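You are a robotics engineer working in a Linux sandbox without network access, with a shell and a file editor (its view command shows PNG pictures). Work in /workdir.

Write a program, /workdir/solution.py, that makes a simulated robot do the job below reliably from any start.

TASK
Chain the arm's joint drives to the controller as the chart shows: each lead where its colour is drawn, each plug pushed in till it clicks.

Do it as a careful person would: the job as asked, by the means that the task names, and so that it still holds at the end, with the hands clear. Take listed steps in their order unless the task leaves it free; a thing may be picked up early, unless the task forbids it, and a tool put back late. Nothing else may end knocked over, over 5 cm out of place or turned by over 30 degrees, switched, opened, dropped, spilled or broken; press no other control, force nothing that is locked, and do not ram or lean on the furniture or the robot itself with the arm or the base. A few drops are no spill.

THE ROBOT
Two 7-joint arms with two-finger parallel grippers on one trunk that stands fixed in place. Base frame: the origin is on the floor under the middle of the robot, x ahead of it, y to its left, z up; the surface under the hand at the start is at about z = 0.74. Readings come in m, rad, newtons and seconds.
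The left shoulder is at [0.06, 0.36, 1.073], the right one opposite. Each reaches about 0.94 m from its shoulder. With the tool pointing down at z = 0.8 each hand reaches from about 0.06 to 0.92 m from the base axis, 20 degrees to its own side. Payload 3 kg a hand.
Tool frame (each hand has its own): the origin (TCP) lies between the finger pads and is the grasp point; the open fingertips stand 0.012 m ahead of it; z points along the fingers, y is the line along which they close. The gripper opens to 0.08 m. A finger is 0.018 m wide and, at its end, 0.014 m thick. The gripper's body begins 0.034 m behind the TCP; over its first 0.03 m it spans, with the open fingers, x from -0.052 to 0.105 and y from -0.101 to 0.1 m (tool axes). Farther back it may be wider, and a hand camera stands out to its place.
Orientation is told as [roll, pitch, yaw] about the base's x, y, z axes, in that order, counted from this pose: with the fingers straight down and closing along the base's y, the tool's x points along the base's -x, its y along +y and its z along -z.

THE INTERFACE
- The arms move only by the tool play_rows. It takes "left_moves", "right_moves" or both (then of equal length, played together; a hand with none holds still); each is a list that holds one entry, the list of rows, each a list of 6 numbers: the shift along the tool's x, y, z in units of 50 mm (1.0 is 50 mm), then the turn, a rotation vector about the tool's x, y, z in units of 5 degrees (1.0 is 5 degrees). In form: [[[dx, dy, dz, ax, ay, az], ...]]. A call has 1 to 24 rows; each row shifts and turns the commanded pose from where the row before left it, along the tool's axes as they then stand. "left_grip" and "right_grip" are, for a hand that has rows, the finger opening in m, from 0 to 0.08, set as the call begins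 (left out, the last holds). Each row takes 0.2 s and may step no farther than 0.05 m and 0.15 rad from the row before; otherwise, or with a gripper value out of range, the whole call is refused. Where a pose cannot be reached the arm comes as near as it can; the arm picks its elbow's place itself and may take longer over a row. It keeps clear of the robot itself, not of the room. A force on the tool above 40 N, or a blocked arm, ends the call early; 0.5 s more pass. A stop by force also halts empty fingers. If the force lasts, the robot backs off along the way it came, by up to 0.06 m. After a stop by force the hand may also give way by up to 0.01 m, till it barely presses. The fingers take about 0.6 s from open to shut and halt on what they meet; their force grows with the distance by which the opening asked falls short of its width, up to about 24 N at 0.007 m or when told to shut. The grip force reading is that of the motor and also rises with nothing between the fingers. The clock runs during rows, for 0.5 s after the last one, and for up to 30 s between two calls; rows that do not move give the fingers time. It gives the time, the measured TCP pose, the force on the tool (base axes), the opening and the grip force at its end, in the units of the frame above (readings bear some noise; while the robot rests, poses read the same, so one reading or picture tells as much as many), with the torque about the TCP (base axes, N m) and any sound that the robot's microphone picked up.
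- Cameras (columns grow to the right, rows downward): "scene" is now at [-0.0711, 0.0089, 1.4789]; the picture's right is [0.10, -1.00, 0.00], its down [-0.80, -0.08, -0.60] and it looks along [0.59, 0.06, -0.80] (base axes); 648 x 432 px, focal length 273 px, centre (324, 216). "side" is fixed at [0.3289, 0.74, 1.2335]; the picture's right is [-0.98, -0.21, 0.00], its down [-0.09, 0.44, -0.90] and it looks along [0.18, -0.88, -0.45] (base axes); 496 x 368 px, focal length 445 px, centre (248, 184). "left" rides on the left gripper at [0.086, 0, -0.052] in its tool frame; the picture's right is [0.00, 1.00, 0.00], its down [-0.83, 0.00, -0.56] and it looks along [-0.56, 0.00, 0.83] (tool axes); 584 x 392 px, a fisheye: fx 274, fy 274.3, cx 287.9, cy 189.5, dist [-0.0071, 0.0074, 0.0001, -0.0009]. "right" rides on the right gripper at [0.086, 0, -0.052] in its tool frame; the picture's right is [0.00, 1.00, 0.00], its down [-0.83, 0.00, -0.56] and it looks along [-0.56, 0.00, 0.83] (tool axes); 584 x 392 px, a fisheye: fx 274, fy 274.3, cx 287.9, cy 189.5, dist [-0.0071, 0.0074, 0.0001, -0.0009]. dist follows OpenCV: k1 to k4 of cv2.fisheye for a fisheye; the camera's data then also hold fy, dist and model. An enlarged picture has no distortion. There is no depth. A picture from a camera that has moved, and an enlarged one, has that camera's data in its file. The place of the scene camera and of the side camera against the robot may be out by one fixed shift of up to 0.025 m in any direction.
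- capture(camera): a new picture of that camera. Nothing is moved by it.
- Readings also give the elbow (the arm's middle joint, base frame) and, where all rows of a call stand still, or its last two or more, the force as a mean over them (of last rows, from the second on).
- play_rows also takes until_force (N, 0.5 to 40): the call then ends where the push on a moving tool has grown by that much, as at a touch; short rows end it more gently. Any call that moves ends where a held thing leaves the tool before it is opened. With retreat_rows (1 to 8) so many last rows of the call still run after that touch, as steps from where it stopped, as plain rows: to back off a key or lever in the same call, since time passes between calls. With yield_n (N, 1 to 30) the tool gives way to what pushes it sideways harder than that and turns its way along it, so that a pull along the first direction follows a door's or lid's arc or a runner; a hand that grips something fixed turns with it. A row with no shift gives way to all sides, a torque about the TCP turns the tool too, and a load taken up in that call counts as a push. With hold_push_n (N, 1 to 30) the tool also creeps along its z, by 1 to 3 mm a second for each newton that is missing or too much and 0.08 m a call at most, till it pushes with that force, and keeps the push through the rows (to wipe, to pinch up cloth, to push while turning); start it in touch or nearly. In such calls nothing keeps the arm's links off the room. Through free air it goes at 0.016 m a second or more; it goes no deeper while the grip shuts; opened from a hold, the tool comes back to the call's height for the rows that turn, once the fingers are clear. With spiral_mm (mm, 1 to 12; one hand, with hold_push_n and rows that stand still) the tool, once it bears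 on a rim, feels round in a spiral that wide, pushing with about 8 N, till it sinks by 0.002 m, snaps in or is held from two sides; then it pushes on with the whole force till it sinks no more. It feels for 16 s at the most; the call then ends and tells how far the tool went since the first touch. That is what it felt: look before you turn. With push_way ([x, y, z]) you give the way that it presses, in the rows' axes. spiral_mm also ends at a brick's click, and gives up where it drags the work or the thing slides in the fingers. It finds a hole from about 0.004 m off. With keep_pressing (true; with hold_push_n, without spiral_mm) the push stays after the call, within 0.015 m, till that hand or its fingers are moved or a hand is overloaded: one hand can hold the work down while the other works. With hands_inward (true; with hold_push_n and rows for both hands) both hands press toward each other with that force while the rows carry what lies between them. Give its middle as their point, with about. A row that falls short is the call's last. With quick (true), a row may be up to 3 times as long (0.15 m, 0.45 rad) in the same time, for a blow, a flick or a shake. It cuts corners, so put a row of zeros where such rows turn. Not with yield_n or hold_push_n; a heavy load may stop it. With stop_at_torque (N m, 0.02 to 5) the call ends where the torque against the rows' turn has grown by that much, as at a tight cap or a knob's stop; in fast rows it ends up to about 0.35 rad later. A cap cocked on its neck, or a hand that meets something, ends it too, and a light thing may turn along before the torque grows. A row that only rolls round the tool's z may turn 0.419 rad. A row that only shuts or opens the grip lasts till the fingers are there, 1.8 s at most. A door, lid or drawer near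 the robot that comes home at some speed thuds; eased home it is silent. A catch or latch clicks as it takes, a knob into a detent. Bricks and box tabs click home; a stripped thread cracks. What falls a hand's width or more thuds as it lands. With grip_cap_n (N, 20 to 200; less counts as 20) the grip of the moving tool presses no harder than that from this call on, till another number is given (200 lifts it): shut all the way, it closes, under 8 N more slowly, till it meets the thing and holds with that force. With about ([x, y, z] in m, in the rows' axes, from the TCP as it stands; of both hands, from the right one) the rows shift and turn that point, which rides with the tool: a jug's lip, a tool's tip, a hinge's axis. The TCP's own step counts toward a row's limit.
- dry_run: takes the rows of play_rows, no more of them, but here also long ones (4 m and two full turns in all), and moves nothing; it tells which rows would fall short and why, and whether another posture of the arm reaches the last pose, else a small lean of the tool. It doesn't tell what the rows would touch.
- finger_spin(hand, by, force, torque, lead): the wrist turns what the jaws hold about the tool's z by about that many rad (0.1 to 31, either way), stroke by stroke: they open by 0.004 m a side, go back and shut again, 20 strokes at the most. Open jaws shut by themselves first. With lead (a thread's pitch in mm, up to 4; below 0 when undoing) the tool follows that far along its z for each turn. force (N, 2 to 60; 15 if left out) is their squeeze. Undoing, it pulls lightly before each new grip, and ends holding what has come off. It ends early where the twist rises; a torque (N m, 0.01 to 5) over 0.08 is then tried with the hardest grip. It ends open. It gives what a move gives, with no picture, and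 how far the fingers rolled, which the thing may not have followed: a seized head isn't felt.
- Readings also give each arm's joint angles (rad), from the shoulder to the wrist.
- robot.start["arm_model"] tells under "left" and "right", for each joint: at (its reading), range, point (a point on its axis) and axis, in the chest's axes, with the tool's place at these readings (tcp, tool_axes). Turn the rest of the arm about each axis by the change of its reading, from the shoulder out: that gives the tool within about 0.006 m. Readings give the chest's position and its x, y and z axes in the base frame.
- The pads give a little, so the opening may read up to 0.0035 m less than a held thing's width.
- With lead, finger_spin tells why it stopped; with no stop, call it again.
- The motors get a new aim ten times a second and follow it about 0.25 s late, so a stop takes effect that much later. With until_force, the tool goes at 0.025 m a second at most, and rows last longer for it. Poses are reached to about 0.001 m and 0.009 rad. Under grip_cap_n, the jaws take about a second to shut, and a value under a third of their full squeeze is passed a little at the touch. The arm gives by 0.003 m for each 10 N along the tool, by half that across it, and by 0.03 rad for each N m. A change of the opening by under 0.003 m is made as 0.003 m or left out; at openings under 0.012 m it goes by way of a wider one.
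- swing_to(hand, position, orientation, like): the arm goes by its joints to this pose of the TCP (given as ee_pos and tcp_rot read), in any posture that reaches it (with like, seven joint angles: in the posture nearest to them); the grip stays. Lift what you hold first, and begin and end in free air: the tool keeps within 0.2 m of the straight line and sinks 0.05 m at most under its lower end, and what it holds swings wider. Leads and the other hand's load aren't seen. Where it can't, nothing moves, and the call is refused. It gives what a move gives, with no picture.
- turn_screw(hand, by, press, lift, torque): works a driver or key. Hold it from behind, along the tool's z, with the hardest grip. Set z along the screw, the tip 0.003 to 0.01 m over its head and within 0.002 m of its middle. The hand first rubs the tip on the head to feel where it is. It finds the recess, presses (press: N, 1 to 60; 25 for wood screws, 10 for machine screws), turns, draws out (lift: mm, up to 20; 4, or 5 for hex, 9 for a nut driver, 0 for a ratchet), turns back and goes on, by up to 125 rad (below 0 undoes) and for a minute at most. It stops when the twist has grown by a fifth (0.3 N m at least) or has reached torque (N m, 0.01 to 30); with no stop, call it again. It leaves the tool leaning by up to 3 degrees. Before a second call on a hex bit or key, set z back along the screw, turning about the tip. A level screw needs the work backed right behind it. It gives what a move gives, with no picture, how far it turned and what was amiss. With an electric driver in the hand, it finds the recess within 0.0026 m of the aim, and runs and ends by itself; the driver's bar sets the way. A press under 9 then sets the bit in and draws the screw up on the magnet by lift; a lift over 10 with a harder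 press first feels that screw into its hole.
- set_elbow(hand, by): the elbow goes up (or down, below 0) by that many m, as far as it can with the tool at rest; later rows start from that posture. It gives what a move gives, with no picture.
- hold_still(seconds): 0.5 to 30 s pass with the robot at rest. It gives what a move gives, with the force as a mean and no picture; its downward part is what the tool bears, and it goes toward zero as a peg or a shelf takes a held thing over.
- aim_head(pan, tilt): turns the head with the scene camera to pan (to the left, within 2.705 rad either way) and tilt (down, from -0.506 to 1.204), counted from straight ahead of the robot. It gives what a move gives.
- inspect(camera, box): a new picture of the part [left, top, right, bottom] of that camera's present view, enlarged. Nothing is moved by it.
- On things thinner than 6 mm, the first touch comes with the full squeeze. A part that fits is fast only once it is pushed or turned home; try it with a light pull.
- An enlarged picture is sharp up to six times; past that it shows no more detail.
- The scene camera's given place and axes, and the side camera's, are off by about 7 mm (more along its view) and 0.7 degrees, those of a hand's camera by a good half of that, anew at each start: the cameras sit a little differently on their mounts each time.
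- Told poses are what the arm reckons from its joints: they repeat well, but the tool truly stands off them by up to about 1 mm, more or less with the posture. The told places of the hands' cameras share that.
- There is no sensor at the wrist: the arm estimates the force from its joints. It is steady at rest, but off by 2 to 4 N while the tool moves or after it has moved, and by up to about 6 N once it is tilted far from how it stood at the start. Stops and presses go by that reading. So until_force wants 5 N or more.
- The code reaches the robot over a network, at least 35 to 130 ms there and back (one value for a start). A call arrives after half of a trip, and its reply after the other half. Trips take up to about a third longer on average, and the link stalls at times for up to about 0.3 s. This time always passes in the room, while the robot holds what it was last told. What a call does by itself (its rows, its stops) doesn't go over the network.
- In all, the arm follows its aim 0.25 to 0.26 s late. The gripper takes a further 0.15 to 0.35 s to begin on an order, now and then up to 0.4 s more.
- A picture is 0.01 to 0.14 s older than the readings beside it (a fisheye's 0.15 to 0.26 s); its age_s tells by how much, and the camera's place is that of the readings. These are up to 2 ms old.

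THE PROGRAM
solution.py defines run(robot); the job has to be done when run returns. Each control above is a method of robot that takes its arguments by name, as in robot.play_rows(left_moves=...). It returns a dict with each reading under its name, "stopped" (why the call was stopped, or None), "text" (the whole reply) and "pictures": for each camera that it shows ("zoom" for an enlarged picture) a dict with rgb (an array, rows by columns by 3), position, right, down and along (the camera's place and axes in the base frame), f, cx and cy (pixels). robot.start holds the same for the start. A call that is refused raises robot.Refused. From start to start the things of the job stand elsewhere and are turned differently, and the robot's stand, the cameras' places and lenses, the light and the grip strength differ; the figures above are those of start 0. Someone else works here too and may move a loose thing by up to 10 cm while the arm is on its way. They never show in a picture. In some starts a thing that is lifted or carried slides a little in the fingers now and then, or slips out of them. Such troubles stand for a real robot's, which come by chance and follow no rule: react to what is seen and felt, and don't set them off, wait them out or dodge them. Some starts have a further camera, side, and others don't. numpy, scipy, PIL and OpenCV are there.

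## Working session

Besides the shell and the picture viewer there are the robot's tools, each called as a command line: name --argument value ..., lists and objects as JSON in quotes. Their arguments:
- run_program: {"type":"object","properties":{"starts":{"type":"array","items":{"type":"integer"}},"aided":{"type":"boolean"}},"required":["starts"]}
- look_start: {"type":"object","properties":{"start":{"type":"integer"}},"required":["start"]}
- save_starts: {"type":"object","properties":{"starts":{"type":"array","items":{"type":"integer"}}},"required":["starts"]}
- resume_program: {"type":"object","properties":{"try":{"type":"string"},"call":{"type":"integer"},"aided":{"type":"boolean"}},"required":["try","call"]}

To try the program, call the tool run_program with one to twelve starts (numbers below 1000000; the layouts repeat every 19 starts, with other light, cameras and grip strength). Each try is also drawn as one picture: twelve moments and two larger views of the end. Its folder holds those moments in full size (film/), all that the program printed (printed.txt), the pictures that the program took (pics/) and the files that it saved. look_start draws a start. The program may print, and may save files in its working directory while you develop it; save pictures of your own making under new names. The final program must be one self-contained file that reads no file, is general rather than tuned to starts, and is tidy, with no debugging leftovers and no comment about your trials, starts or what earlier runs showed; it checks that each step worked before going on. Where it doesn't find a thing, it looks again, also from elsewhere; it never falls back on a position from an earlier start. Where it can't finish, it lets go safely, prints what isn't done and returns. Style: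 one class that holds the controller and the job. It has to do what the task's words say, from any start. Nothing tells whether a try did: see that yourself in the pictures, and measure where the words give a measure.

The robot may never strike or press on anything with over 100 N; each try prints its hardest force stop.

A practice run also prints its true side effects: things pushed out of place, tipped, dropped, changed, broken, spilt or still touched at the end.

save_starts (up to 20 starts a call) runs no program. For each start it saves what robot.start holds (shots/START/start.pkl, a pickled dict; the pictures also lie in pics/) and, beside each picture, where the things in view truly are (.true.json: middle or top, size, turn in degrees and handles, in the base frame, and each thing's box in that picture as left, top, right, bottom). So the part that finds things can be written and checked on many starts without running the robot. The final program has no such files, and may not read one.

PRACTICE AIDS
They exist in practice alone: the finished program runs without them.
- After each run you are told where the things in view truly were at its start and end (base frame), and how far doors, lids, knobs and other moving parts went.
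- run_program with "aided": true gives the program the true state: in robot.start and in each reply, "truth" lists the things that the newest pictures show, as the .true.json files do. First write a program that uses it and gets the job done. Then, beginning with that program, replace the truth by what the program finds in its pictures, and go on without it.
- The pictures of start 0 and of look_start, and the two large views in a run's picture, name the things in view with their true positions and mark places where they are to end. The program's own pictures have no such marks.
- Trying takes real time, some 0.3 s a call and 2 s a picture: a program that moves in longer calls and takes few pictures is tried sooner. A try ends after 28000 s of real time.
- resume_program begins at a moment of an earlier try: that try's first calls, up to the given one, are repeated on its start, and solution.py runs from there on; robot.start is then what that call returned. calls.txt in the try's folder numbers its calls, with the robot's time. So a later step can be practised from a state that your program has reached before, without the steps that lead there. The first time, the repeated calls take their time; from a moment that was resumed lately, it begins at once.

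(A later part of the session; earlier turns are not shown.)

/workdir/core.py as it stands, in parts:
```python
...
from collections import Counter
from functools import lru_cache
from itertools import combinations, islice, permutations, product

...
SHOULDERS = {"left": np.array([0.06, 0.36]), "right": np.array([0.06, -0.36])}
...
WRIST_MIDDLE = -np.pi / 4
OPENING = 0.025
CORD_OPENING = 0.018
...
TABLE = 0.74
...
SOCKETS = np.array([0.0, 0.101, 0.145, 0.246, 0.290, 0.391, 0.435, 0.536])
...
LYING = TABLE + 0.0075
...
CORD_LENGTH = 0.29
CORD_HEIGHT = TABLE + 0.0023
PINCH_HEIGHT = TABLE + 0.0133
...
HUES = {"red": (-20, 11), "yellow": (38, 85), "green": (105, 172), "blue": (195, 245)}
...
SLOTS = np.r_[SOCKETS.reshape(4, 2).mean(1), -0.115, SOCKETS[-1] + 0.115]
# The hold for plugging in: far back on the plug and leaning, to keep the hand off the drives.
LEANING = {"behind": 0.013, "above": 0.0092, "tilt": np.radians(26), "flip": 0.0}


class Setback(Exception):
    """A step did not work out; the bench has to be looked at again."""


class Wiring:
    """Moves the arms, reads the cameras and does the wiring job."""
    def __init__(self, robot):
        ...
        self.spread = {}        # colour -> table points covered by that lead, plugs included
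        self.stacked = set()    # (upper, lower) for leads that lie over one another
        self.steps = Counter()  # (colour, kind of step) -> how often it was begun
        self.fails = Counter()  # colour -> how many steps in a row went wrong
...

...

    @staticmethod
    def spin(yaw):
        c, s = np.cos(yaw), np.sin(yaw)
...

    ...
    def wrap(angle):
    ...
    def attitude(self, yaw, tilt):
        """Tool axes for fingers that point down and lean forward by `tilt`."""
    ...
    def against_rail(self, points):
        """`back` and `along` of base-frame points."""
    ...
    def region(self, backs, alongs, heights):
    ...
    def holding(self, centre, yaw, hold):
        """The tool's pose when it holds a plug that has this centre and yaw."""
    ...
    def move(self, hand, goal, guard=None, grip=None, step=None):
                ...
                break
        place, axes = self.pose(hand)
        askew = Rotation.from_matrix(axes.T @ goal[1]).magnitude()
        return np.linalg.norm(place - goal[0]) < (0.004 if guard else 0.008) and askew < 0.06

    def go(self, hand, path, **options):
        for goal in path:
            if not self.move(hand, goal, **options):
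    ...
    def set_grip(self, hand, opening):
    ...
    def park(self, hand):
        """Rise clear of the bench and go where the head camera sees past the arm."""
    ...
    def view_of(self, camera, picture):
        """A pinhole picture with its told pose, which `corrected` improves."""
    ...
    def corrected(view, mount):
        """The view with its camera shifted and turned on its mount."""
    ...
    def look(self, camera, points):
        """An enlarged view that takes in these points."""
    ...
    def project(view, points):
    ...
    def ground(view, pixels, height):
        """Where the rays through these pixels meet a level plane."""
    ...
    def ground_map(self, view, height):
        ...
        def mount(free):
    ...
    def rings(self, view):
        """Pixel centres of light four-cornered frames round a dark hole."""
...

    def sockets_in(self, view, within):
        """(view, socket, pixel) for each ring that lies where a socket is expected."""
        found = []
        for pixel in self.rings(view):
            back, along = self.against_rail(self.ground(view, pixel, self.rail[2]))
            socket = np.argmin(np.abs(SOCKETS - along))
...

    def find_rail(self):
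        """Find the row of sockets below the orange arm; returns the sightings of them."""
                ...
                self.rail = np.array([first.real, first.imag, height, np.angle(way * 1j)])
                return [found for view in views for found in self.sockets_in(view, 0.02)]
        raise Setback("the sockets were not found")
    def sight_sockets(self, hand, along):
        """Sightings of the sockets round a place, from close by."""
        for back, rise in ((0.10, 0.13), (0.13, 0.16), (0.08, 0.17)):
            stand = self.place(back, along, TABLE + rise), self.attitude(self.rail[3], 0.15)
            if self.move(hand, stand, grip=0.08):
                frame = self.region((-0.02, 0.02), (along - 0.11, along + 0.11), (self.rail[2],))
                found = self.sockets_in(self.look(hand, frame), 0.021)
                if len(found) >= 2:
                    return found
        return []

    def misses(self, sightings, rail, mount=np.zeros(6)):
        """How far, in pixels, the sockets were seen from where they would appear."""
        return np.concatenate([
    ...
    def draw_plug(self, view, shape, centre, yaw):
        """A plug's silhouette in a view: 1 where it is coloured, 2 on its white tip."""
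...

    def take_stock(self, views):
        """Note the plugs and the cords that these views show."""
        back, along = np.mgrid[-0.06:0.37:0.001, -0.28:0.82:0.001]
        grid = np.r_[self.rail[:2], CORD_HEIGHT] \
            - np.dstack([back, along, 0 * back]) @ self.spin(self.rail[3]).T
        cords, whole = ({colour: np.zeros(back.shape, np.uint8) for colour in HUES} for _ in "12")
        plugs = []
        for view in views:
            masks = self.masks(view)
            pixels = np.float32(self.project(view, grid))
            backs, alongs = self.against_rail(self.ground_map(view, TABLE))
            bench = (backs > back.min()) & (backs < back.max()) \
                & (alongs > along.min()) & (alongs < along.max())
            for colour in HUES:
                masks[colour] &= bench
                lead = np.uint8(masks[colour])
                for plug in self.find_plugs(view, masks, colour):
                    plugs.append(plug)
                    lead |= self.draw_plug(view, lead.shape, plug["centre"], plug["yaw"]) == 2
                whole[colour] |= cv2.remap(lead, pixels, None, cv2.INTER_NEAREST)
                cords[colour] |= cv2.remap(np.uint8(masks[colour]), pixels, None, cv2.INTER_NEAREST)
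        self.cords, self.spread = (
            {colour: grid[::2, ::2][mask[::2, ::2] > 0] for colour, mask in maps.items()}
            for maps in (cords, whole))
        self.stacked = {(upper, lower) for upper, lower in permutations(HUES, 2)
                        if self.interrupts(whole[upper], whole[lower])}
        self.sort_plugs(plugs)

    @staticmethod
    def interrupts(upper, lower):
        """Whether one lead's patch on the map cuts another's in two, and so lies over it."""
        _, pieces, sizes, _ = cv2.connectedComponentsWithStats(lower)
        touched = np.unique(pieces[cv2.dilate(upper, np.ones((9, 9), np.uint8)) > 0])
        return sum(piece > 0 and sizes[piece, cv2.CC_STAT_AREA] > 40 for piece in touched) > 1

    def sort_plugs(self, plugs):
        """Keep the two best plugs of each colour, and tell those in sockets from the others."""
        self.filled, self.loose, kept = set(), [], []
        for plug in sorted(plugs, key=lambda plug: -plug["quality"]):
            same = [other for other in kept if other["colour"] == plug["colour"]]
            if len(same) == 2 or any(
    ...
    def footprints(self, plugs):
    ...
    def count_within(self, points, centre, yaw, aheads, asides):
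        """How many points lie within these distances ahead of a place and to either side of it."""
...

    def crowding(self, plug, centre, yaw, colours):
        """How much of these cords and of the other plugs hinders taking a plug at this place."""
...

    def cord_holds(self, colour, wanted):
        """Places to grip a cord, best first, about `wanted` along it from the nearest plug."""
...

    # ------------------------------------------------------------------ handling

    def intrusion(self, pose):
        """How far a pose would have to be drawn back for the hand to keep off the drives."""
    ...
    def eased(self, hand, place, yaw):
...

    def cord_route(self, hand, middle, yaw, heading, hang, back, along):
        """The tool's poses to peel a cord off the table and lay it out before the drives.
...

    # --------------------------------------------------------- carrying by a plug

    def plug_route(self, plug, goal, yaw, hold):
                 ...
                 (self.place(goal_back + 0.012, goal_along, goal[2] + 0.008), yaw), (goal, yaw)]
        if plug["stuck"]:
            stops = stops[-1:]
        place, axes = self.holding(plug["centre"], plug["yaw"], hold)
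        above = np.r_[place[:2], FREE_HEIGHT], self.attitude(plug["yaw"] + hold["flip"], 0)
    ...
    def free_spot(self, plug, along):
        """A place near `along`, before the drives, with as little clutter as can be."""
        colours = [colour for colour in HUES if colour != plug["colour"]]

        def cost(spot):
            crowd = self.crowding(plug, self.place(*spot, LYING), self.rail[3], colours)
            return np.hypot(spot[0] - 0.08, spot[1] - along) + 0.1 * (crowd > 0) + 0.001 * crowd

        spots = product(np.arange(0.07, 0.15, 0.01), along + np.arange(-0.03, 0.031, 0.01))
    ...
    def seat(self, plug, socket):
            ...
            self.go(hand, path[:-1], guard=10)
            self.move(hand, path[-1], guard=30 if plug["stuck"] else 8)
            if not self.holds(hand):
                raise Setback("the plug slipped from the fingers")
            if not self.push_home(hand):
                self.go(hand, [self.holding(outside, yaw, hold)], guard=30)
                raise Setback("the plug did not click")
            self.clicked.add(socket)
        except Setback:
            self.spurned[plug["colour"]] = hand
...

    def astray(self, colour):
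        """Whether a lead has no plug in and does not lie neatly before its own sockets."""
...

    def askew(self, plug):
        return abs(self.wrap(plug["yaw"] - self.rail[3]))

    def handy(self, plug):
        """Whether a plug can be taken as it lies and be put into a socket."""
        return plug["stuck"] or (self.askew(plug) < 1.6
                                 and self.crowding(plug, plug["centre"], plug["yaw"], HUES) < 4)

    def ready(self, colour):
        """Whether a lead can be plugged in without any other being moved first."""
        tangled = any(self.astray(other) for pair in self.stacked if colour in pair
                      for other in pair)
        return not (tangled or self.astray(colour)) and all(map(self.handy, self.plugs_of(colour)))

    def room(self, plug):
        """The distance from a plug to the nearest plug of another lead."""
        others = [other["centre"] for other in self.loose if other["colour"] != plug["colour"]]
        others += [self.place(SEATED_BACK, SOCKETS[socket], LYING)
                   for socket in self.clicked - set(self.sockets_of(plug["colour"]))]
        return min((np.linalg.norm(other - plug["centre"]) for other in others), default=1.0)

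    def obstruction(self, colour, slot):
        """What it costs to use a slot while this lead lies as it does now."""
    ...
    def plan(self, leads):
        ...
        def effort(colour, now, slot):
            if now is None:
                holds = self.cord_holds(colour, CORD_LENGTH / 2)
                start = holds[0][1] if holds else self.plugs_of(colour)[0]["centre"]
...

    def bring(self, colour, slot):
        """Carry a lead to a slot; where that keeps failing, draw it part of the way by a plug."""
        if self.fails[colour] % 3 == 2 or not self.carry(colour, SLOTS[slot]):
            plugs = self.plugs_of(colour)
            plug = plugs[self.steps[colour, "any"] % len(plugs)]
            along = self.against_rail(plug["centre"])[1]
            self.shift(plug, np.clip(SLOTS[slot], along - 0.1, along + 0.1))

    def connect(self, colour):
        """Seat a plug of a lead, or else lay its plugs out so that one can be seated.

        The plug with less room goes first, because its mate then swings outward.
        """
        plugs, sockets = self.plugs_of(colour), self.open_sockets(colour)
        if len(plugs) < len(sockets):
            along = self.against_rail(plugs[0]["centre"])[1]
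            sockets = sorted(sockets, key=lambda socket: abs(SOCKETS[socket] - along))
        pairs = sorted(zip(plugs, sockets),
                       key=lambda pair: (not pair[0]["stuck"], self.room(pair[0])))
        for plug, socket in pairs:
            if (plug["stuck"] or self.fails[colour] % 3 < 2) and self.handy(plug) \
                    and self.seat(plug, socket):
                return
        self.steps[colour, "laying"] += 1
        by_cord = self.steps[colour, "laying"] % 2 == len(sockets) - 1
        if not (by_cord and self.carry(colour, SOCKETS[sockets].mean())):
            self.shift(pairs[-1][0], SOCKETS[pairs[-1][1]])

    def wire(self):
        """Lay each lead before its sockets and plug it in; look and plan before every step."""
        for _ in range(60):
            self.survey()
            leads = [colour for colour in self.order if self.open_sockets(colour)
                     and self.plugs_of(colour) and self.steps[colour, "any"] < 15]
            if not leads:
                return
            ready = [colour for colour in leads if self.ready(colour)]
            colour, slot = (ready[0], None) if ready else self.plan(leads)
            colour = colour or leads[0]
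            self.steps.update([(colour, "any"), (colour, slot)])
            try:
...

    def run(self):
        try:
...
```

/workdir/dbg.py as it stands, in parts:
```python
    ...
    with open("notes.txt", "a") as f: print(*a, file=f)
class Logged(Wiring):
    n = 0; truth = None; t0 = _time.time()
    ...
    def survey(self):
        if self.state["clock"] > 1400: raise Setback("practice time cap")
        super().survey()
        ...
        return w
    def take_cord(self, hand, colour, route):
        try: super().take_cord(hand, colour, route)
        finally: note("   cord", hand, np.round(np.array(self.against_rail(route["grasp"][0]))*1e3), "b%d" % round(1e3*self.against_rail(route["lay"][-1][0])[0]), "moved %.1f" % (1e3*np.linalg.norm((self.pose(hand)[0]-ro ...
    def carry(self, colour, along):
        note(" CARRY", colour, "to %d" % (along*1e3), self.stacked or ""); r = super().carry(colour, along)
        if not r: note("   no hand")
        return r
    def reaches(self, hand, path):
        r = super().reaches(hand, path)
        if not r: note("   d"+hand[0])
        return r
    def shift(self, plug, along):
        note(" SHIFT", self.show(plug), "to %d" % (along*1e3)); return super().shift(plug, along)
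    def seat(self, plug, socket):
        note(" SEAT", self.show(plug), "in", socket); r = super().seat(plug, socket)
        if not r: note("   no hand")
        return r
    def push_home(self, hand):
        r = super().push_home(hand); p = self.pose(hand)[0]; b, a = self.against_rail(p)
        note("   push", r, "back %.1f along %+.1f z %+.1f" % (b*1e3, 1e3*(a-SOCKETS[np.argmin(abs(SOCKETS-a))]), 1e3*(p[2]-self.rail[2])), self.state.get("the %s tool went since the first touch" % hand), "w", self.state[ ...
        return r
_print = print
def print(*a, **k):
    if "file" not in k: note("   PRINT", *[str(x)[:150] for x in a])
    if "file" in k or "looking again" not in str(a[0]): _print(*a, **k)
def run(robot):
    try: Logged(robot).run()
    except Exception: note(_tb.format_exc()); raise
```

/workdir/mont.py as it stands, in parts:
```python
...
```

```bash
cd /workdir && cp core.py core_v3.py && cat > patch2.py <<'EOF'
s=open('core.py').read()
def rep(a,b,n=1):
    global s
    assert s.count(a)==n,(s.count(a),a)
    s=s.replace(a,b)
def between(a,b,new):
    global s
    i=s.index(a); j=s.index(b,i)
    s=s[:i]+new+s[j:]
rep("from functools import lru_cache\n","from functools import lru_cache, partial\n")
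rep('''LEANING = {"behind": 0.013, "above": 0.0092, "tilt": np.radians(26), "flip": 0.0}
''','''LEANING = {"behind": 0.013, "above": 0.0092, "tilt": np.radians(26), "flip": 0.0}
# The holds for moving a plug over the table; the fingertips stay above any cord that lies there.
SHIFTING = [{"behind": 0.02 * np.sin(tilt) * np.cos(flip), "tilt": tilt, "flip": flip,
             "above": 0.012 * np.cos(tilt) + 0.009 * np.sin(tilt) - 0.002}
            for flip, tilt in product((0.0, np.pi), np.radians([0, 14, 28]))]
ROCKING = [[0, 0, 0, 0, way, 0] for way in [0] * 5 + [0.3] * 3 + [-0.3] * 6 + [0.3] * 3 + [0] * 2]
''')
rep('''        self.stacked = set()    # (upper, lower) for leads that lie over one another
''','''        self.stacked = {}       # (upper, lower) -> the shortest part of one lead lying on another
''')
between("    def sockets_in(self, view, within):","    def find_rail(self):",'''    def sockets_in(self, view):
        """(view, socket, pixel) for the rings that match the row of sockets, slightly shifted."""
        pixels = np.reshape(self.rings(view), (-1, 2))
        back, along = self.against_rail(self.ground(view, pixels, self.rail[2]))
        offsets = back[:, None] + 1j * (along[:, None] - SOCKETS)
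        slips = sorted(offsets[np.abs(offsets) < 0.07], key=abs)
        matches = (np.argwhere(np.abs(offsets - slip) < 0.008) for slip in slips)
        return [(view, socket, pixels[ring]) for ring, socket in max(matches, key=len, default=[])]

''')
rep("self.sockets_in(view, 0.02)]","self.sockets_in(view)]")
rep('''                frame = self.region((-0.02, 0.02), (along - 0.11, along + 0.11), (self.rail[2],))
                found = self.sockets_in(self.look(hand, frame), 0.021)
                if len(found) >= 2:
                    return found
        return []
''','''                frame = self.region((-0.02, 0.02), (along - 0.11, along + 0.11), (self.rail[2],))
                found = max(found, self.sockets_in(self.look(hand, frame)), key=len)
                if len(found) >= 3:
                    break
                if len(found) == 2:
                    self.fit_rail(found, doubt=np.array([0.05, 0.05, 0.001, 0.001]))
        return found if len(found) >= 2 else []
''')
rep('''        for back, rise in ((0.10, 0.13), (0.13, 0.16), (0.08, 0.17)):
            stand =''','''        found = []
        for back, rise in ((0.10, 0.13), (0.13, 0.16), (0.10, 0.17)):
            stand =''')
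between("    def take_stock(self, views):","    def sort_plugs(",'''    def take_stock(self, views):
        """Note the plugs and the cords that these views show."""
        back, along = np.mgrid[-0.06:0.37:0.001, -0.28:0.82:0.001]
        grid = np.r_[self.rail[:2], CORD_HEIGHT] \\
            - np.dstack([back, along, 0 * back]) @ self.spin(self.rail[3]).T
        whole, ends = ({colour: np.zeros(back.shape, np.uint8) for colour in HUES} for _ in "12")
        plugs = []
        for view in views:
            masks = self.masks(view)
            to_map = partial(cv2.remap, map1=np.float32(self.project(view, grid)), map2=None,
                             interpolation=cv2.INTER_NEAREST)
            backs, alongs = self.against_rail(self.ground_map(view, TABLE))
            bench = (backs > back.min()) & (backs < back.max()) \\
                & (alongs > along.min()) & (alongs < along.max())
            for colour in HUES:
                masks[colour] &= bench
                whole[colour] |= to_map(np.uint8(masks[colour]))
                for plug in self.find_plugs(view, masks, colour):
                    plugs.append(plug)
                    shape = to_map(self.draw_plug(view, bench.shape, plug["centre"], plug["yaw"]))
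                    whole[colour] |= shape == 2
                    ends[colour] |= cv2.dilate(shape, None, iterations=3)
        sparse = np.zeros(back.shape, bool)
        sparse[::2, ::2] = True
        self.spread = {colour: grid[sparse & (whole[colour] > 0)] for colour in HUES}
        self.cords = {colour: grid[sparse & (whole[colour] > ends[colour])] for colour in HUES}
        parts = {colour: self.parts_of(whole[colour]) for colour in HUES}
        self.stacked = {}
        for upper, lower in permutations(HUES, 2):
            for part in parts[upper]:
                near = cv2.dilate(np.uint8(part), np.ones((9, 9), np.uint8)) > 0
                if sum((near & piece).any() for piece in parts[lower]) > 1:
                    self.stacked[upper, lower] = grid[sparse & part]
        self.sort_plugs(plugs)

    @staticmethod
    def parts_of(patch):
        """The parts into which a lead is cut by what lies over it, from large to small."""
        _, labels, boxes, _ = cv2.connectedComponentsWithStats(patch)
        sizes = boxes[:, cv2.CC_STAT_AREA]
        return [labels == label for label in np.argsort(-sizes) if label and sizes[label] > 40]

''')
between("    def crowding(self, plug, centre","    @staticmethod\n    def strand",'''    def crowding(self, plug, centre, yaw):
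        """How much of the other leads and plugs hinders taking a plug at this place."""
        cords = np.concatenate([cord for colour, cord in self.cords.items()
                                if colour != plug["colour"]])
        others = self.footprints(other for other in self.loose if other is not plug)
        return self.count_within(cords, centre, yaw, (-0.045, 0.028), (0, 0.017)) \\
            + 4 * self.count_within(others, centre, yaw, (-0.024, 0.004), (0, 0.028))

''')
between("    def cord_holds(self, colour, wanted):","    # ------------------------------------------------------------------ handling",'''    def cord_holds(self, colour):
        """Places to grip a cord, best first: the length to the nearer plug, middle and yaw."""
        cord = self.cords[colour]
        necks = [plug["centre"] - 0.03 * self.spin(plug["yaw"])[:, 0]
                 for plug in self.plugs_of(colour)]
        gaps = cdist(*2 * [np.vstack([*necks, cord])[:, :2]])
        lengths = dijkstra(gaps * np.maximum(1, gaps / 0.008), indices=range(len(necks)))
        lengths = lengths.min(0)[len(necks):]
        clutter = np.concatenate([*self.cords.values(), self.footprints(self.loose)])
        ranked = []
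        for point, length in zip(cord[::3], lengths[::3]):
            strand = self.strand(cord, point)
            if strand and length < CORD_LENGTH:
                crowd = self.count_within(clutter, *strand, (-0.013, 0.013), (0.008, 0.026))
                cost = abs(length - CORD_LENGTH / 2) + 0.005 * min(crowd, 12)
                ranked.append((cost, length, *strand))
        holds = []
        for _, length, middle, yaw in sorted(ranked, key=lambda entry: entry[0]):
            if all(np.linalg.norm(middle - hold[1]) > 0.015 for hold in holds):
                holds.append((length, middle, yaw))
        return holds

''')
between("    def cord_route(self, hand,","    def take_cord(",'''    def pinching(self, middle, yaw, tilt):
        """The tool's pose for gripping a cord that lies on the table."""
        height = PINCH_HEIGHT + 0.012 * (np.cos(tilt) - 1) + 0.009 * np.sin(tilt)
        return np.r_[middle[:2], height], self.attitude(yaw, tilt)

    def pinch_yaws(self, hand, middle, yaw, turn):
        """The tool's yaws for gripping a cord that leave the wrist room to turn, best first."""
        easiest = np.arctan2(*(middle[:2] - SHOULDERS[hand])[::-1]) + WRIST_MIDDLE
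        starts = sorted(self.wrap(yaw + np.array([0, np.pi])),
                        key=lambda start: abs(start + turn / 2 - easiest))
        return [start for start in starts if max(abs(start), abs(start + turn)) < 2.6]

    def peeling(self, hand, middle, yaw, heading, hang, back, along):
        """The stages of peeling a cord off the table and laying it out before the drives.

        Both ways are arcs round the plugs' tips, so that the cord stays taut and drags little.
        """
        turn = self.wrap(self.rail[3] - heading)
        pinch = np.r_[middle[:2], PINCH_HEIGHT]
        span = min(hang, 0.185)
        arc = [(np.sin(angle), hang * np.cos(angle)) for angle in np.radians([0, 15, 35, 60, 80])]
        lift = [pinch + self.spin(heading) @ [0.9 * span * (1 - sine), 0, rise]
                for sine, rise in arc[::-1]]
        lay = [self.place(back + (span + 0.012) * sine, along, PINCH_HEIGHT + rise)
               for sine, rise in (*arc, (1.0, 0.004))]
        high = PINCH_HEIGHT + hang + 0.045
        return {
            "lift": [self.eased(hand, place, yaw) for place in (*lift, np.r_[lift[-1][:2], high])],
            "travel": [self.eased(hand, self.place(0.11, aside, high), yaw + share * turn)
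                       for aside, share in ((self.against_rail(lift[-1])[1], 0.5), (along, 1))],
            "lay": [self.eased(hand, place, yaw + turn) for place in lay]}

    def lifting_routes(self, colour, along):
        """Ways to lift a lead by its middle and lay it out facing the drives, best first."""
        plugs = np.mean([plug["centre"] for plug in self.plugs_of(colour)], axis=0)
        backs = (0.045, 0.028) if SOCKETS[0] <= along <= SOCKETS[-1] else (0.02,)
        for length, middle, yaw in self.cord_holds(colour):
            hang = max(length, CORD_LENGTH - length) + 0.033
            if hang > 0.24:
                continue
            across = self.spin(yaw)[:, 1]
            toward = plugs - middle + np.copysign(0.03, (plugs - middle) @ across) * across
            heading = np.arctan2(toward[1], toward[0])
            ends = [middle, self.place(0.03, along, TABLE), self.place(hang, along, TABLE)]
            for back, hand in product(backs, self.hands_for(colour, ends)):
                for start in self.pinch_yaws(hand, middle, yaw, self.wrap(self.rail[3] - heading)):
                    yield {"hand": hand, "yaw": start, "grasp": self.pinching(middle, start, 0),
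                           **self.peeling(hand, middle, start, heading, hang, back, along)}

    def dragging_routes(self, colour, along):
        """Ways to draw a lead over the table, away from the drives and toward `along`."""
        for tilt, (_, middle, yaw) in product((0, LEANING["tilt"]), self.cord_holds(colour)):
            now = self.against_rail(middle)[1]
            goal = self.place(0.2, np.clip(along, now - 0.1, now + 0.1), PINCH_HEIGHT)
            for hand in self.hands_for(colour, [middle, goal]):
                for start in self.pinch_yaws(hand, middle, yaw, 0):
                    place, axes = self.pinching(middle, start, tilt)
                    yield {"hand": hand, "yaw": start, "grasp": (place, axes), "travel": [],
                           "lift": [(place + [0, 0, 0.015], axes)],
                           "lay": [self.eased(hand, goal + [0, 0, rise], start)
                                   for rise in (0.02, 0.004)]}

''')
between("    def take_cord(","    # --------------------------------------------------------- carrying by a plug",'''    def take_cord(self, hand, colour, route):
        """Measure a cord from just above it and grip it."""
        self.go(hand, route["approach"], grip=CORD_OPENING)
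        place, axes = route["grasp"]
        view = self.close_look(hand, place, route["yaw"])
        strand = self.strand(self.ground_map(view, CORD_HEIGHT)[self.masks(view)[colour]], place)
        if not strand or abs(np.sin(strand[1] - route["yaw"])) > 0.35:
            raise Setback("the cord is no longer where it was seen")
        place = np.r_[strand[0][:2], place[2]]
        self.go(hand, [self.eased(hand, place + [0, 0, 0.04], route["yaw"])])
        if not 0.002 < self.grip_at(hand, place, axes) < 0.006:
            raise Setback("the grip missed the cord")

    def carry(self, colour, routes):
        """Move a lead by its cord along the first route in reach; tells whether there was one."""
        for route in islice((route for route in routes if not self.intrusion(route["grasp"])), 24):
            hand, place = route["hand"], route["grasp"][0]
            route["approach"] = [self.eased(hand, place + [0, 0, rise], route["yaw"])
                                 for rise in (0.23, 0.09)]
            if self.reaches(hand, [*route["approach"], route["grasp"],
                                   *route["lift"], *route["travel"], *route["lay"]]):
                break
        else:
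            return False
        way_back = []
        try:
            self.take_cord(hand, colour, route)
            for stage, guard in (("lift", 10), ("travel", None), ("lay", 10)):
                for pose in route[stage]:
                    way_back.insert(0, self.pose(hand))
                    self.go(hand, [pose], guard=guard)
                    if not self.holds(hand):
                        raise Setback("the cord slipped from the fingers")
        except Setback:
            self.spurned[colour] = hand
            if self.holds(hand) and self.pose(hand)[0][2] > TABLE + 0.06:
                for pose in way_back:
                    self.move(hand, pose, guard=10)
            raise
        finally:
            self.set_grip(hand, CORD_OPENING)
            self.park(hand)
        return True

''')
rep('''        if plug["stuck"]:
            stops = stops[-1:]
''','''        if plug["stuck"]:
            stops[:-1] = [(self.place(0.07, along, self.rail[2]), yaw)]
''')
rep('''        place, axes = self.pose(hand)
        if self.holds(hand) and self.against_rail(place)[0] > 0.042:
            self.move(hand, (np.r_[place[:2], LYING + hold["above"] + 0.001], axes), guard=6)
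        self.set_grip(hand, OPENING)
''','''        place, axes = self.pose(hand)
        if self.holds(hand) and self.against_rail(place)[0] > 0.042:
            self.move(hand, (np.r_[place[:2], LYING + hold["above"] + 0.001], axes), guard=6)
        if self.shut[hand]:
            self.set_grip(hand, OPENING)
''')
rep('''        colours = [colour for colour in HUES if colour != plug["colour"]]

        def cost(spot):
            crowd = self.crowding(plug, self.place(*spot, LYING), self.rail[3], colours)
''','''
        def cost(spot):
            crowd = self.crowding(plug, self.place(*spot, LYING), self.rail[3])
''')
between("    def shift(self, plug, along):","    def seat(self",'''    def shift(self, plug, spot, yaw):
        """Take a plug where it is and lay it on a spot, turned as far toward `yaw` as may be."""
        for most, hold in product((2.2, 1.4, 0.0), [LEANING] if plug["stuck"] else SHIFTING):
            turn = np.clip(self.wrap(yaw - plug["yaw"]), -most, most)
            start = self.wrap(plug["yaw"] + hold["flip"])
            route = self.plug_route(plug, spot, plug["yaw"] + turn, hold)
            hand = max(abs(start), abs(start + turn)) < 2.3 and self.hand_for(plug["colour"], route)
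            if hand:
                break
        else:
            raise Setback("no hand can take the plug")
        try:
            hold = self.take_plug(hand, plug, route)
            path = self.plug_route(plug, spot, plug["yaw"] + turn, hold)["carry"]
            self.go(hand, path[:-1], guard=32 if plug["stuck"] else 10)
            self.move(hand, path[-1], guard=6)
        except Setback:
            self.spurned[plug["colour"]] = hand
            raise
        finally:
            self.put_down(hand, hold)
            self.park(hand)

    def push_home(self, hand):
        """Push the held plug into the socket before it; tells whether it clicked.

        The plug feels for the hole in a spiral. If it jams inside, it is rocked as it is pushed.
        """
        inward = self.spin(self.rail[3])[:, 0]
        for spiral in (5, 8, 8):
            place, axes = self.pose(hand)
            push = partial(self.call, "play_rows", hold_push_n=28, push_way=(inward @ axes).tolist())
            if self.against_rail(place)[0] > 0.037:
                reply = push(**{hand + "_moves": [[[0.0] * 6] * 6]}, spiral_mm=spiral)
            else:
                mouth = (0.028 * inward - [0, 0, LEANING["above"]]) @ axes
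                reply = push(**{hand + "_moves": [ROCKING]}, about=mouth.tolist())
                place, axes = self.pose(hand)
                self.move(hand, (place - 0.005 * inward, axes))
            if any(sound in str(reply.get("heard")) for sound in ("snap", "click")):
                return True
        return False

''')
rep('''            self.move(hand, path[-1], guard=30 if plug["stuck"] else 8)
''','''            self.move(hand, path[-1], guard=8)
''')
rep('''                self.go(hand, [self.holding(outside, yaw, hold)], guard=30)
                raise Setback("the plug did not click")
            self.clicked.add(socket)
''','''                self.go(hand, [self.holding(outside, yaw, hold)], guard=32)
                raise Setback("the plug did not click")
            self.clicked.add(socket)
            self.set_grip(hand, OPENING)
''')
between("    def astray(self, colour):","    def ready(self",'''    def askew(self, plug):
        return abs(self.wrap(plug["yaw"] - self.rail[3]))

    def handy(self, plug):
        """Whether a plug can be taken as it lies and be put into a socket."""
        centre, yaw = plug["centre"], plug["yaw"]
        own = self.count_within(self.cords[plug["colour"]], centre, yaw, (-0.024, 0.028), (0, 0.017))
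        return self.askew(plug) < 1.6 and own + self.crowding(plug, centre, yaw) < 4 \\
            and self.intrusion(self.holding(centre, yaw, LEANING)) < 0.006

    def astray(self, colour):
        """Whether a lead has no plug in and does not lie neatly before its own sockets."""
        plugs = self.plugs_of(colour)
        if len(self.open_sockets(colour)) < 2 or not plugs:
            return False
        backs, alongs = self.against_rail(np.array([plug["centre"] for plug in plugs]))
        neat = len(plugs) == 2 and backs.max() < 0.125 and alongs[1] - alongs[0] > 0.04 \\
            and all(self.handy(plug) and self.askew(plug) < 0.6 for plug in plugs)
        elsewhere = np.abs(alongs - SLOTS[self.home(colour)]).max() > 0.085
        return elsewhere or (not neat and self.steps[colour, "laid"] < 3)

''')
rep('''holds = self.cord_holds(colour, CORD_LENGTH / 2)''','''holds = self.cord_holds(colour)''')
between("    def bring(self, colour, slot):","    def run(self):",'''    def bring(self, colour, slot):
        """Carry a lead to a slot; where that cannot be done, draw it to a better place first."""
        self.steps[colour, slot] += 1
        along, fails = SLOTS[slot], self.fails[colour] % 5
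        if fails < 2 and self.carry(colour, self.lifting_routes(colour, along)):
            self.steps[colour, "laid"] += slot == self.home(colour)
        elif fails == 4 or not self.carry(
                colour, islice(self.dragging_routes(colour, along), 6 * (fails % 2), None)):
            plugs = self.plugs_of(colour)
            plug = plugs[self.steps[colour, "any"] % len(plugs)]
            now = self.against_rail(plug["centre"])[1]
            spot = self.place(0.19, np.clip(along, now - 0.1, now + 0.1), LYING + 0.001)
            self.shift(plug, spot, plug["yaw"])

    def unhook(self, upper, lower):
        """Part two leads that are hooked through each other, by lifting a plug over the other."""
        self.steps["unhook"] += 1
        plug = min(self.plugs_of(upper),
                   key=lambda plug: cdist([plug["centre"]], self.stacked[upper, lower]).min())
        ways = (self.spread[lower] - plug["centre"]) * [1, 1, 0]
        way = ways[np.argmin(np.linalg.norm(ways, axis=1))]
        spot = plug["centre"] + way * (1 + 0.045 / np.linalg.norm(way)) + [0, 0, 0.001]
        self.shift(plug, spot, plug["yaw"])

    def connect(self, colour):
        """Seat a plug of a lead, or else lay it afresh; failing that, begin the lead anew.

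        The plug with less room goes first, because its mate then swings outward.
        """
        plugs, sockets = self.plugs_of(colour), self.open_sockets(colour)
        if len(plugs) < len(sockets):
            along = self.against_rail(plugs[0]["centre"])[1]
            sockets = sorted(sockets, key=lambda socket: abs(SOCKETS[socket] - along))
        pairs = sorted(zip(plugs, sockets), key=lambda pair: self.room(pair[0]))
        for plug, socket in pairs:
            if self.fails[colour] % 3 < 2 and self.handy(plug) and self.seat(plug, socket):
                return
        self.steps[colour, "shift"] += 1
        if self.steps[colour, "shift"] % 3:
            plug, socket = pairs[self.steps[colour, "shift"] % len(pairs)]
            self.shift(plug, self.free_spot(plug, SOCKETS[socket]), self.rail[3])
        else:
            self.clicked -= set(self.sockets_of(colour)) & self.filled
            self.steps[colour, "laid"] = 0

    def next_step(self, leads):
        """The lead to work on next, and the step to take with it."""
        for plug in self.loose:
            if plug["stuck"] and plug["colour"] in leads:
                spot = self.place(0.09, self.against_rail(plug["centre"])[1], LYING + 0.001)
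                return plug["colour"], partial(self.shift, plug, spot, self.rail[3])
        for upper, lower in sorted(self.stacked, key=lambda pair: len(self.stacked[pair])):
            if (lower, upper) in self.stacked and upper in leads and self.steps["unhook"] < 3:
                return upper, partial(self.unhook, upper, lower)
        colour, slot = next(filter(self.ready, leads), None), None
        if not colour:
            colour, slot = self.plan(leads)
        if slot is not None:
            return colour, partial(self.bring, colour, slot)
        colour = colour or min(leads, key=lambda colour: self.steps[colour, "any"])
        return colour, partial(self.connect, colour)

    def wire(self):
        """Lay each lead before its sockets and plug it in; look and plan before every step."""
        while True:
            self.survey()
            leads = [colour for colour in self.order if self.open_sockets(colour)
                     and self.plugs_of(colour) and self.steps[colour, "any"] < MOST_STEPS]
            if not leads:
                return
            colour, step = self.next_step(leads)
            self.steps[colour, "any"] += 1
            try:
                step()
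                self.fails[colour] = 0
            except Setback as setback:
                self.fails[colour] += 1
                print(f"{colour} lead: {setback}; looking again")

''')
rep('''

class Setback(Exception):''','''MOST_STEPS = 25     # for one lead


class Setback(Exception):''')
open('core.py','w').write(s)

s=open('dbg.py').read()
between("    def carry(self, colour, along):","    def reaches(",'''    def bring(self, colour, slot):
        note(" BRING", colour, "to %d" % (SLOTS[slot]*1e3), [a[0]+b[0] for a, b in self.stacked] or ""); return super().bring(colour, slot)
    def unhook(self, a, b):
        note(" UNHOOK", a, b); return super().unhook(a, b)
    def carry(self, colour, routes):
        r = super().carry(colour, routes)
        if not r: note("   no route")
        return r
''')
rep('''"hang %.3f" % (route["lift"][-2][0][2]-PINCH_HEIGHT)''','''"hang %.3f" % (route["lift"][-2][0][2]-PINCH_HEIGHT) if route["travel"] else "DRAG z%.4f" % route["grasp"][0][2]''')
between("    def shift(self, plug, along):","    def seat(",'''    def shift(self, plug, spot, yaw):
        note(" SHIFT", self.show(plug), "STUCK" if plug["stuck"] else "", "to", np.round(np.array(self.against_rail(spot))*1e3)); return super().shift(plug, spot, yaw)
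''')
rep('''self.state["clock"] > 1400''','''self.state["clock"] > CAP''')
rep("class Logged(Wiring):","CAP = 1700\nclass Logged(Wiring):")
open('dbg.py','w').write(s)
EOF
python3 patch2.py && python3 -c "import core"; awk 'length>100{print FILENAME": "FNR": "$0}' core.py
cat > vt5.py <<'EOF'
# offline: next step chosen for saved surveys
from top import *
import time
def state(d,k,clicked=()):
    w,S=surveys(d); w.clicked=set(clicked)
    w.take_stock([w.corrected(w.view_of('scene',load(f)),w.mount['scene']) for f,_ in S[k]]); return w
if __name__=='__main__':
  for d,k,c in [('019_start18',0,()),('019_start18',2,()),('019_start18',10,(0,1,6,7)),('019_start18',12,(0,1,3,6,7)),('019_start18',30,(0,1,3,6,7)),('019_start15',11,(1,2,3,4,5))]+[(f'019_start{s}',0,()) for s in (1,3,7,8,10,12,13,14,15,16)]:
    t=time.time(); w=state('runs/'+d,k,c); L=[c for c in w.order if w.open_sockets(c) and w.plugs_of(c)]
    c,st=w.next_step(L)
    print(d,k,len(w.loose),{a[0]+b[0]:len(v) for (a,b),v in w.stacked.items()},c,st.func.__name__,st.args[-1],[int(w.handy(p)) for c in L for p in w.plugs_of(c)],'%.1f'%(time.time()-t),end=' ')
    if st.func.__name__=='unhook':
        w.shift=lambda p,s,y: print(np.round(w.against_rail(p['centre']),3),np.round(w.against_rail(s),3),end=''); st()
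    for c in L:
        if len(w.open_sockets(c))==2:
            a=[r for r in w.lifting_routes(c,SLOTS[w.home(c)]) if not w.intrusion(r['grasp'])]; b=[r for r in w.dragging_routes(c,SLOTS[w.home(c)]) if not w.intrusion(r['grasp'])]
            print(c[0],len(a),len(b),end=' ')
    print()
  w=Wiring(types.SimpleNamespace(start={'pictures':{}})); w.rail=np.array([.7405,.229,.774,.012]); d='runs/019_start6/pics/'
  for cam,ns,wh in (('left',(17,21,24),200),('right',(35,39,42),195)):
    w.white[cam]=np.full(3,wh*1.)
    for n in ns: print(cam,[int(k[1]) for k in w.sockets_in(w.view_of(cam,load(d+'%03d_zoom.json'%n)))],end=' ')
EOF
python3 vt5.py
```

```text
core.py: 914:             push = partial(self.call, "play_rows", hold_push_n=28, push_way=(inward @ axes).tolist())
core.py: 981:         own = self.count_within(self.cords[plug["colour"]], centre, yaw, (-0.024, 0.028), (0, 0.017))
019_start18 0 8 {'gb': 392, 'bg': 552} green unhook blue [1, 1, 1, 1, 1, 1, 1, 1] 0.8 [0.119 0.161] [0.142 0.062]y 26 92 b 48 88 r 44 84 g 52 84 
019_start18 2 8 {} green bring 3 [1, 1, 0, 0, 1, 1, 0, 1] 1.2 y 26 92 b 0 8 r 38 64 g 56 92 
019_start18 10 4 {} blue bring 1 [0, 0, 0, 1] 1.0 b 0 4 r 48 88 
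019_start18 12 3 {'br': 1110} red bring 2 [0, 0, 1] 0.8 r 48 88 
019_start18 30 3 {} red bring 2 [0, 0, 1] 0.6 r 48 88 
019_start15 11 3 {} yellow connect yellow [1, 1, 1] 0.6 g 48 84 
019_start1 0 8 {'bg': 904} blue bring 4 [1, 1, 0, 0, 1, 1, 1, 1] 1.2 y 48 128 b 52 124 r 48 88 g 44 98 
019_start3 0 8 {} green bring 4 [1, 1, 1, 1, 1, 1, 1, 1] 1.0 y 48 88 b 48 88 r 44 84 g 48 88 
019_start7 0 8 {} red bring 5 [1, 1, 1, 1, 1, 1, 1, 1] 1.0 y 48 88 b 48 88 r 48 92 g 48 96 
019_start8 0 8 {'ry': 428, 'bg': 899} blue bring 5 [1, 1, 1, 0, 0, 1, 1, 1] 1.2 y 36 68 b 48 88 r 20 60 g 44 76 
019_start10 0 8 {'bg': 945} blue bring 4 [1, 1, 1, 0, 1, 1, 1, 1] 1.1 y 26 88 b 44 84 r 52 96 g 36 72 
019_start12 0 8 {'bg': 871} blue bring 4 [1, 1, 1, 1, 1, 1, 1, 1] 0.9 y 48 116 b 48 100 r 48 88 g 44 80 
019_start13 0 8 {'yg': 874} blue bring 4 [1, 1, 1, 1, 1, 1, 1, 1] 0.9 y 56 84 b 48 88 r 48 88 g 40 76 
019_start14 0 8 {} red bring 5 [1, 1, 1, 0, 1, 1, 1, 1] 1.0 y 48 88 b 16 52 r 48 88 g 48 84 
019_start15 0 8 {'bg': 895} blue bring 4 [1, 1, 1, 0, 1, 1, 1, 1] 1.2 y 48 88 b 48 84 r 48 88 g 44 80 
019_start16 0 8 {} blue bring 4 [1, 1, 1, 1, 1, 1, 1, 1] 1.1 y 48 92 b 52 88 r 48 96 g 56 92 
left [1, 2] left [1, 2] left [1, 2] right [5, 6, 7] right [5, 6, 7] right [5, 6, 7] 
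```

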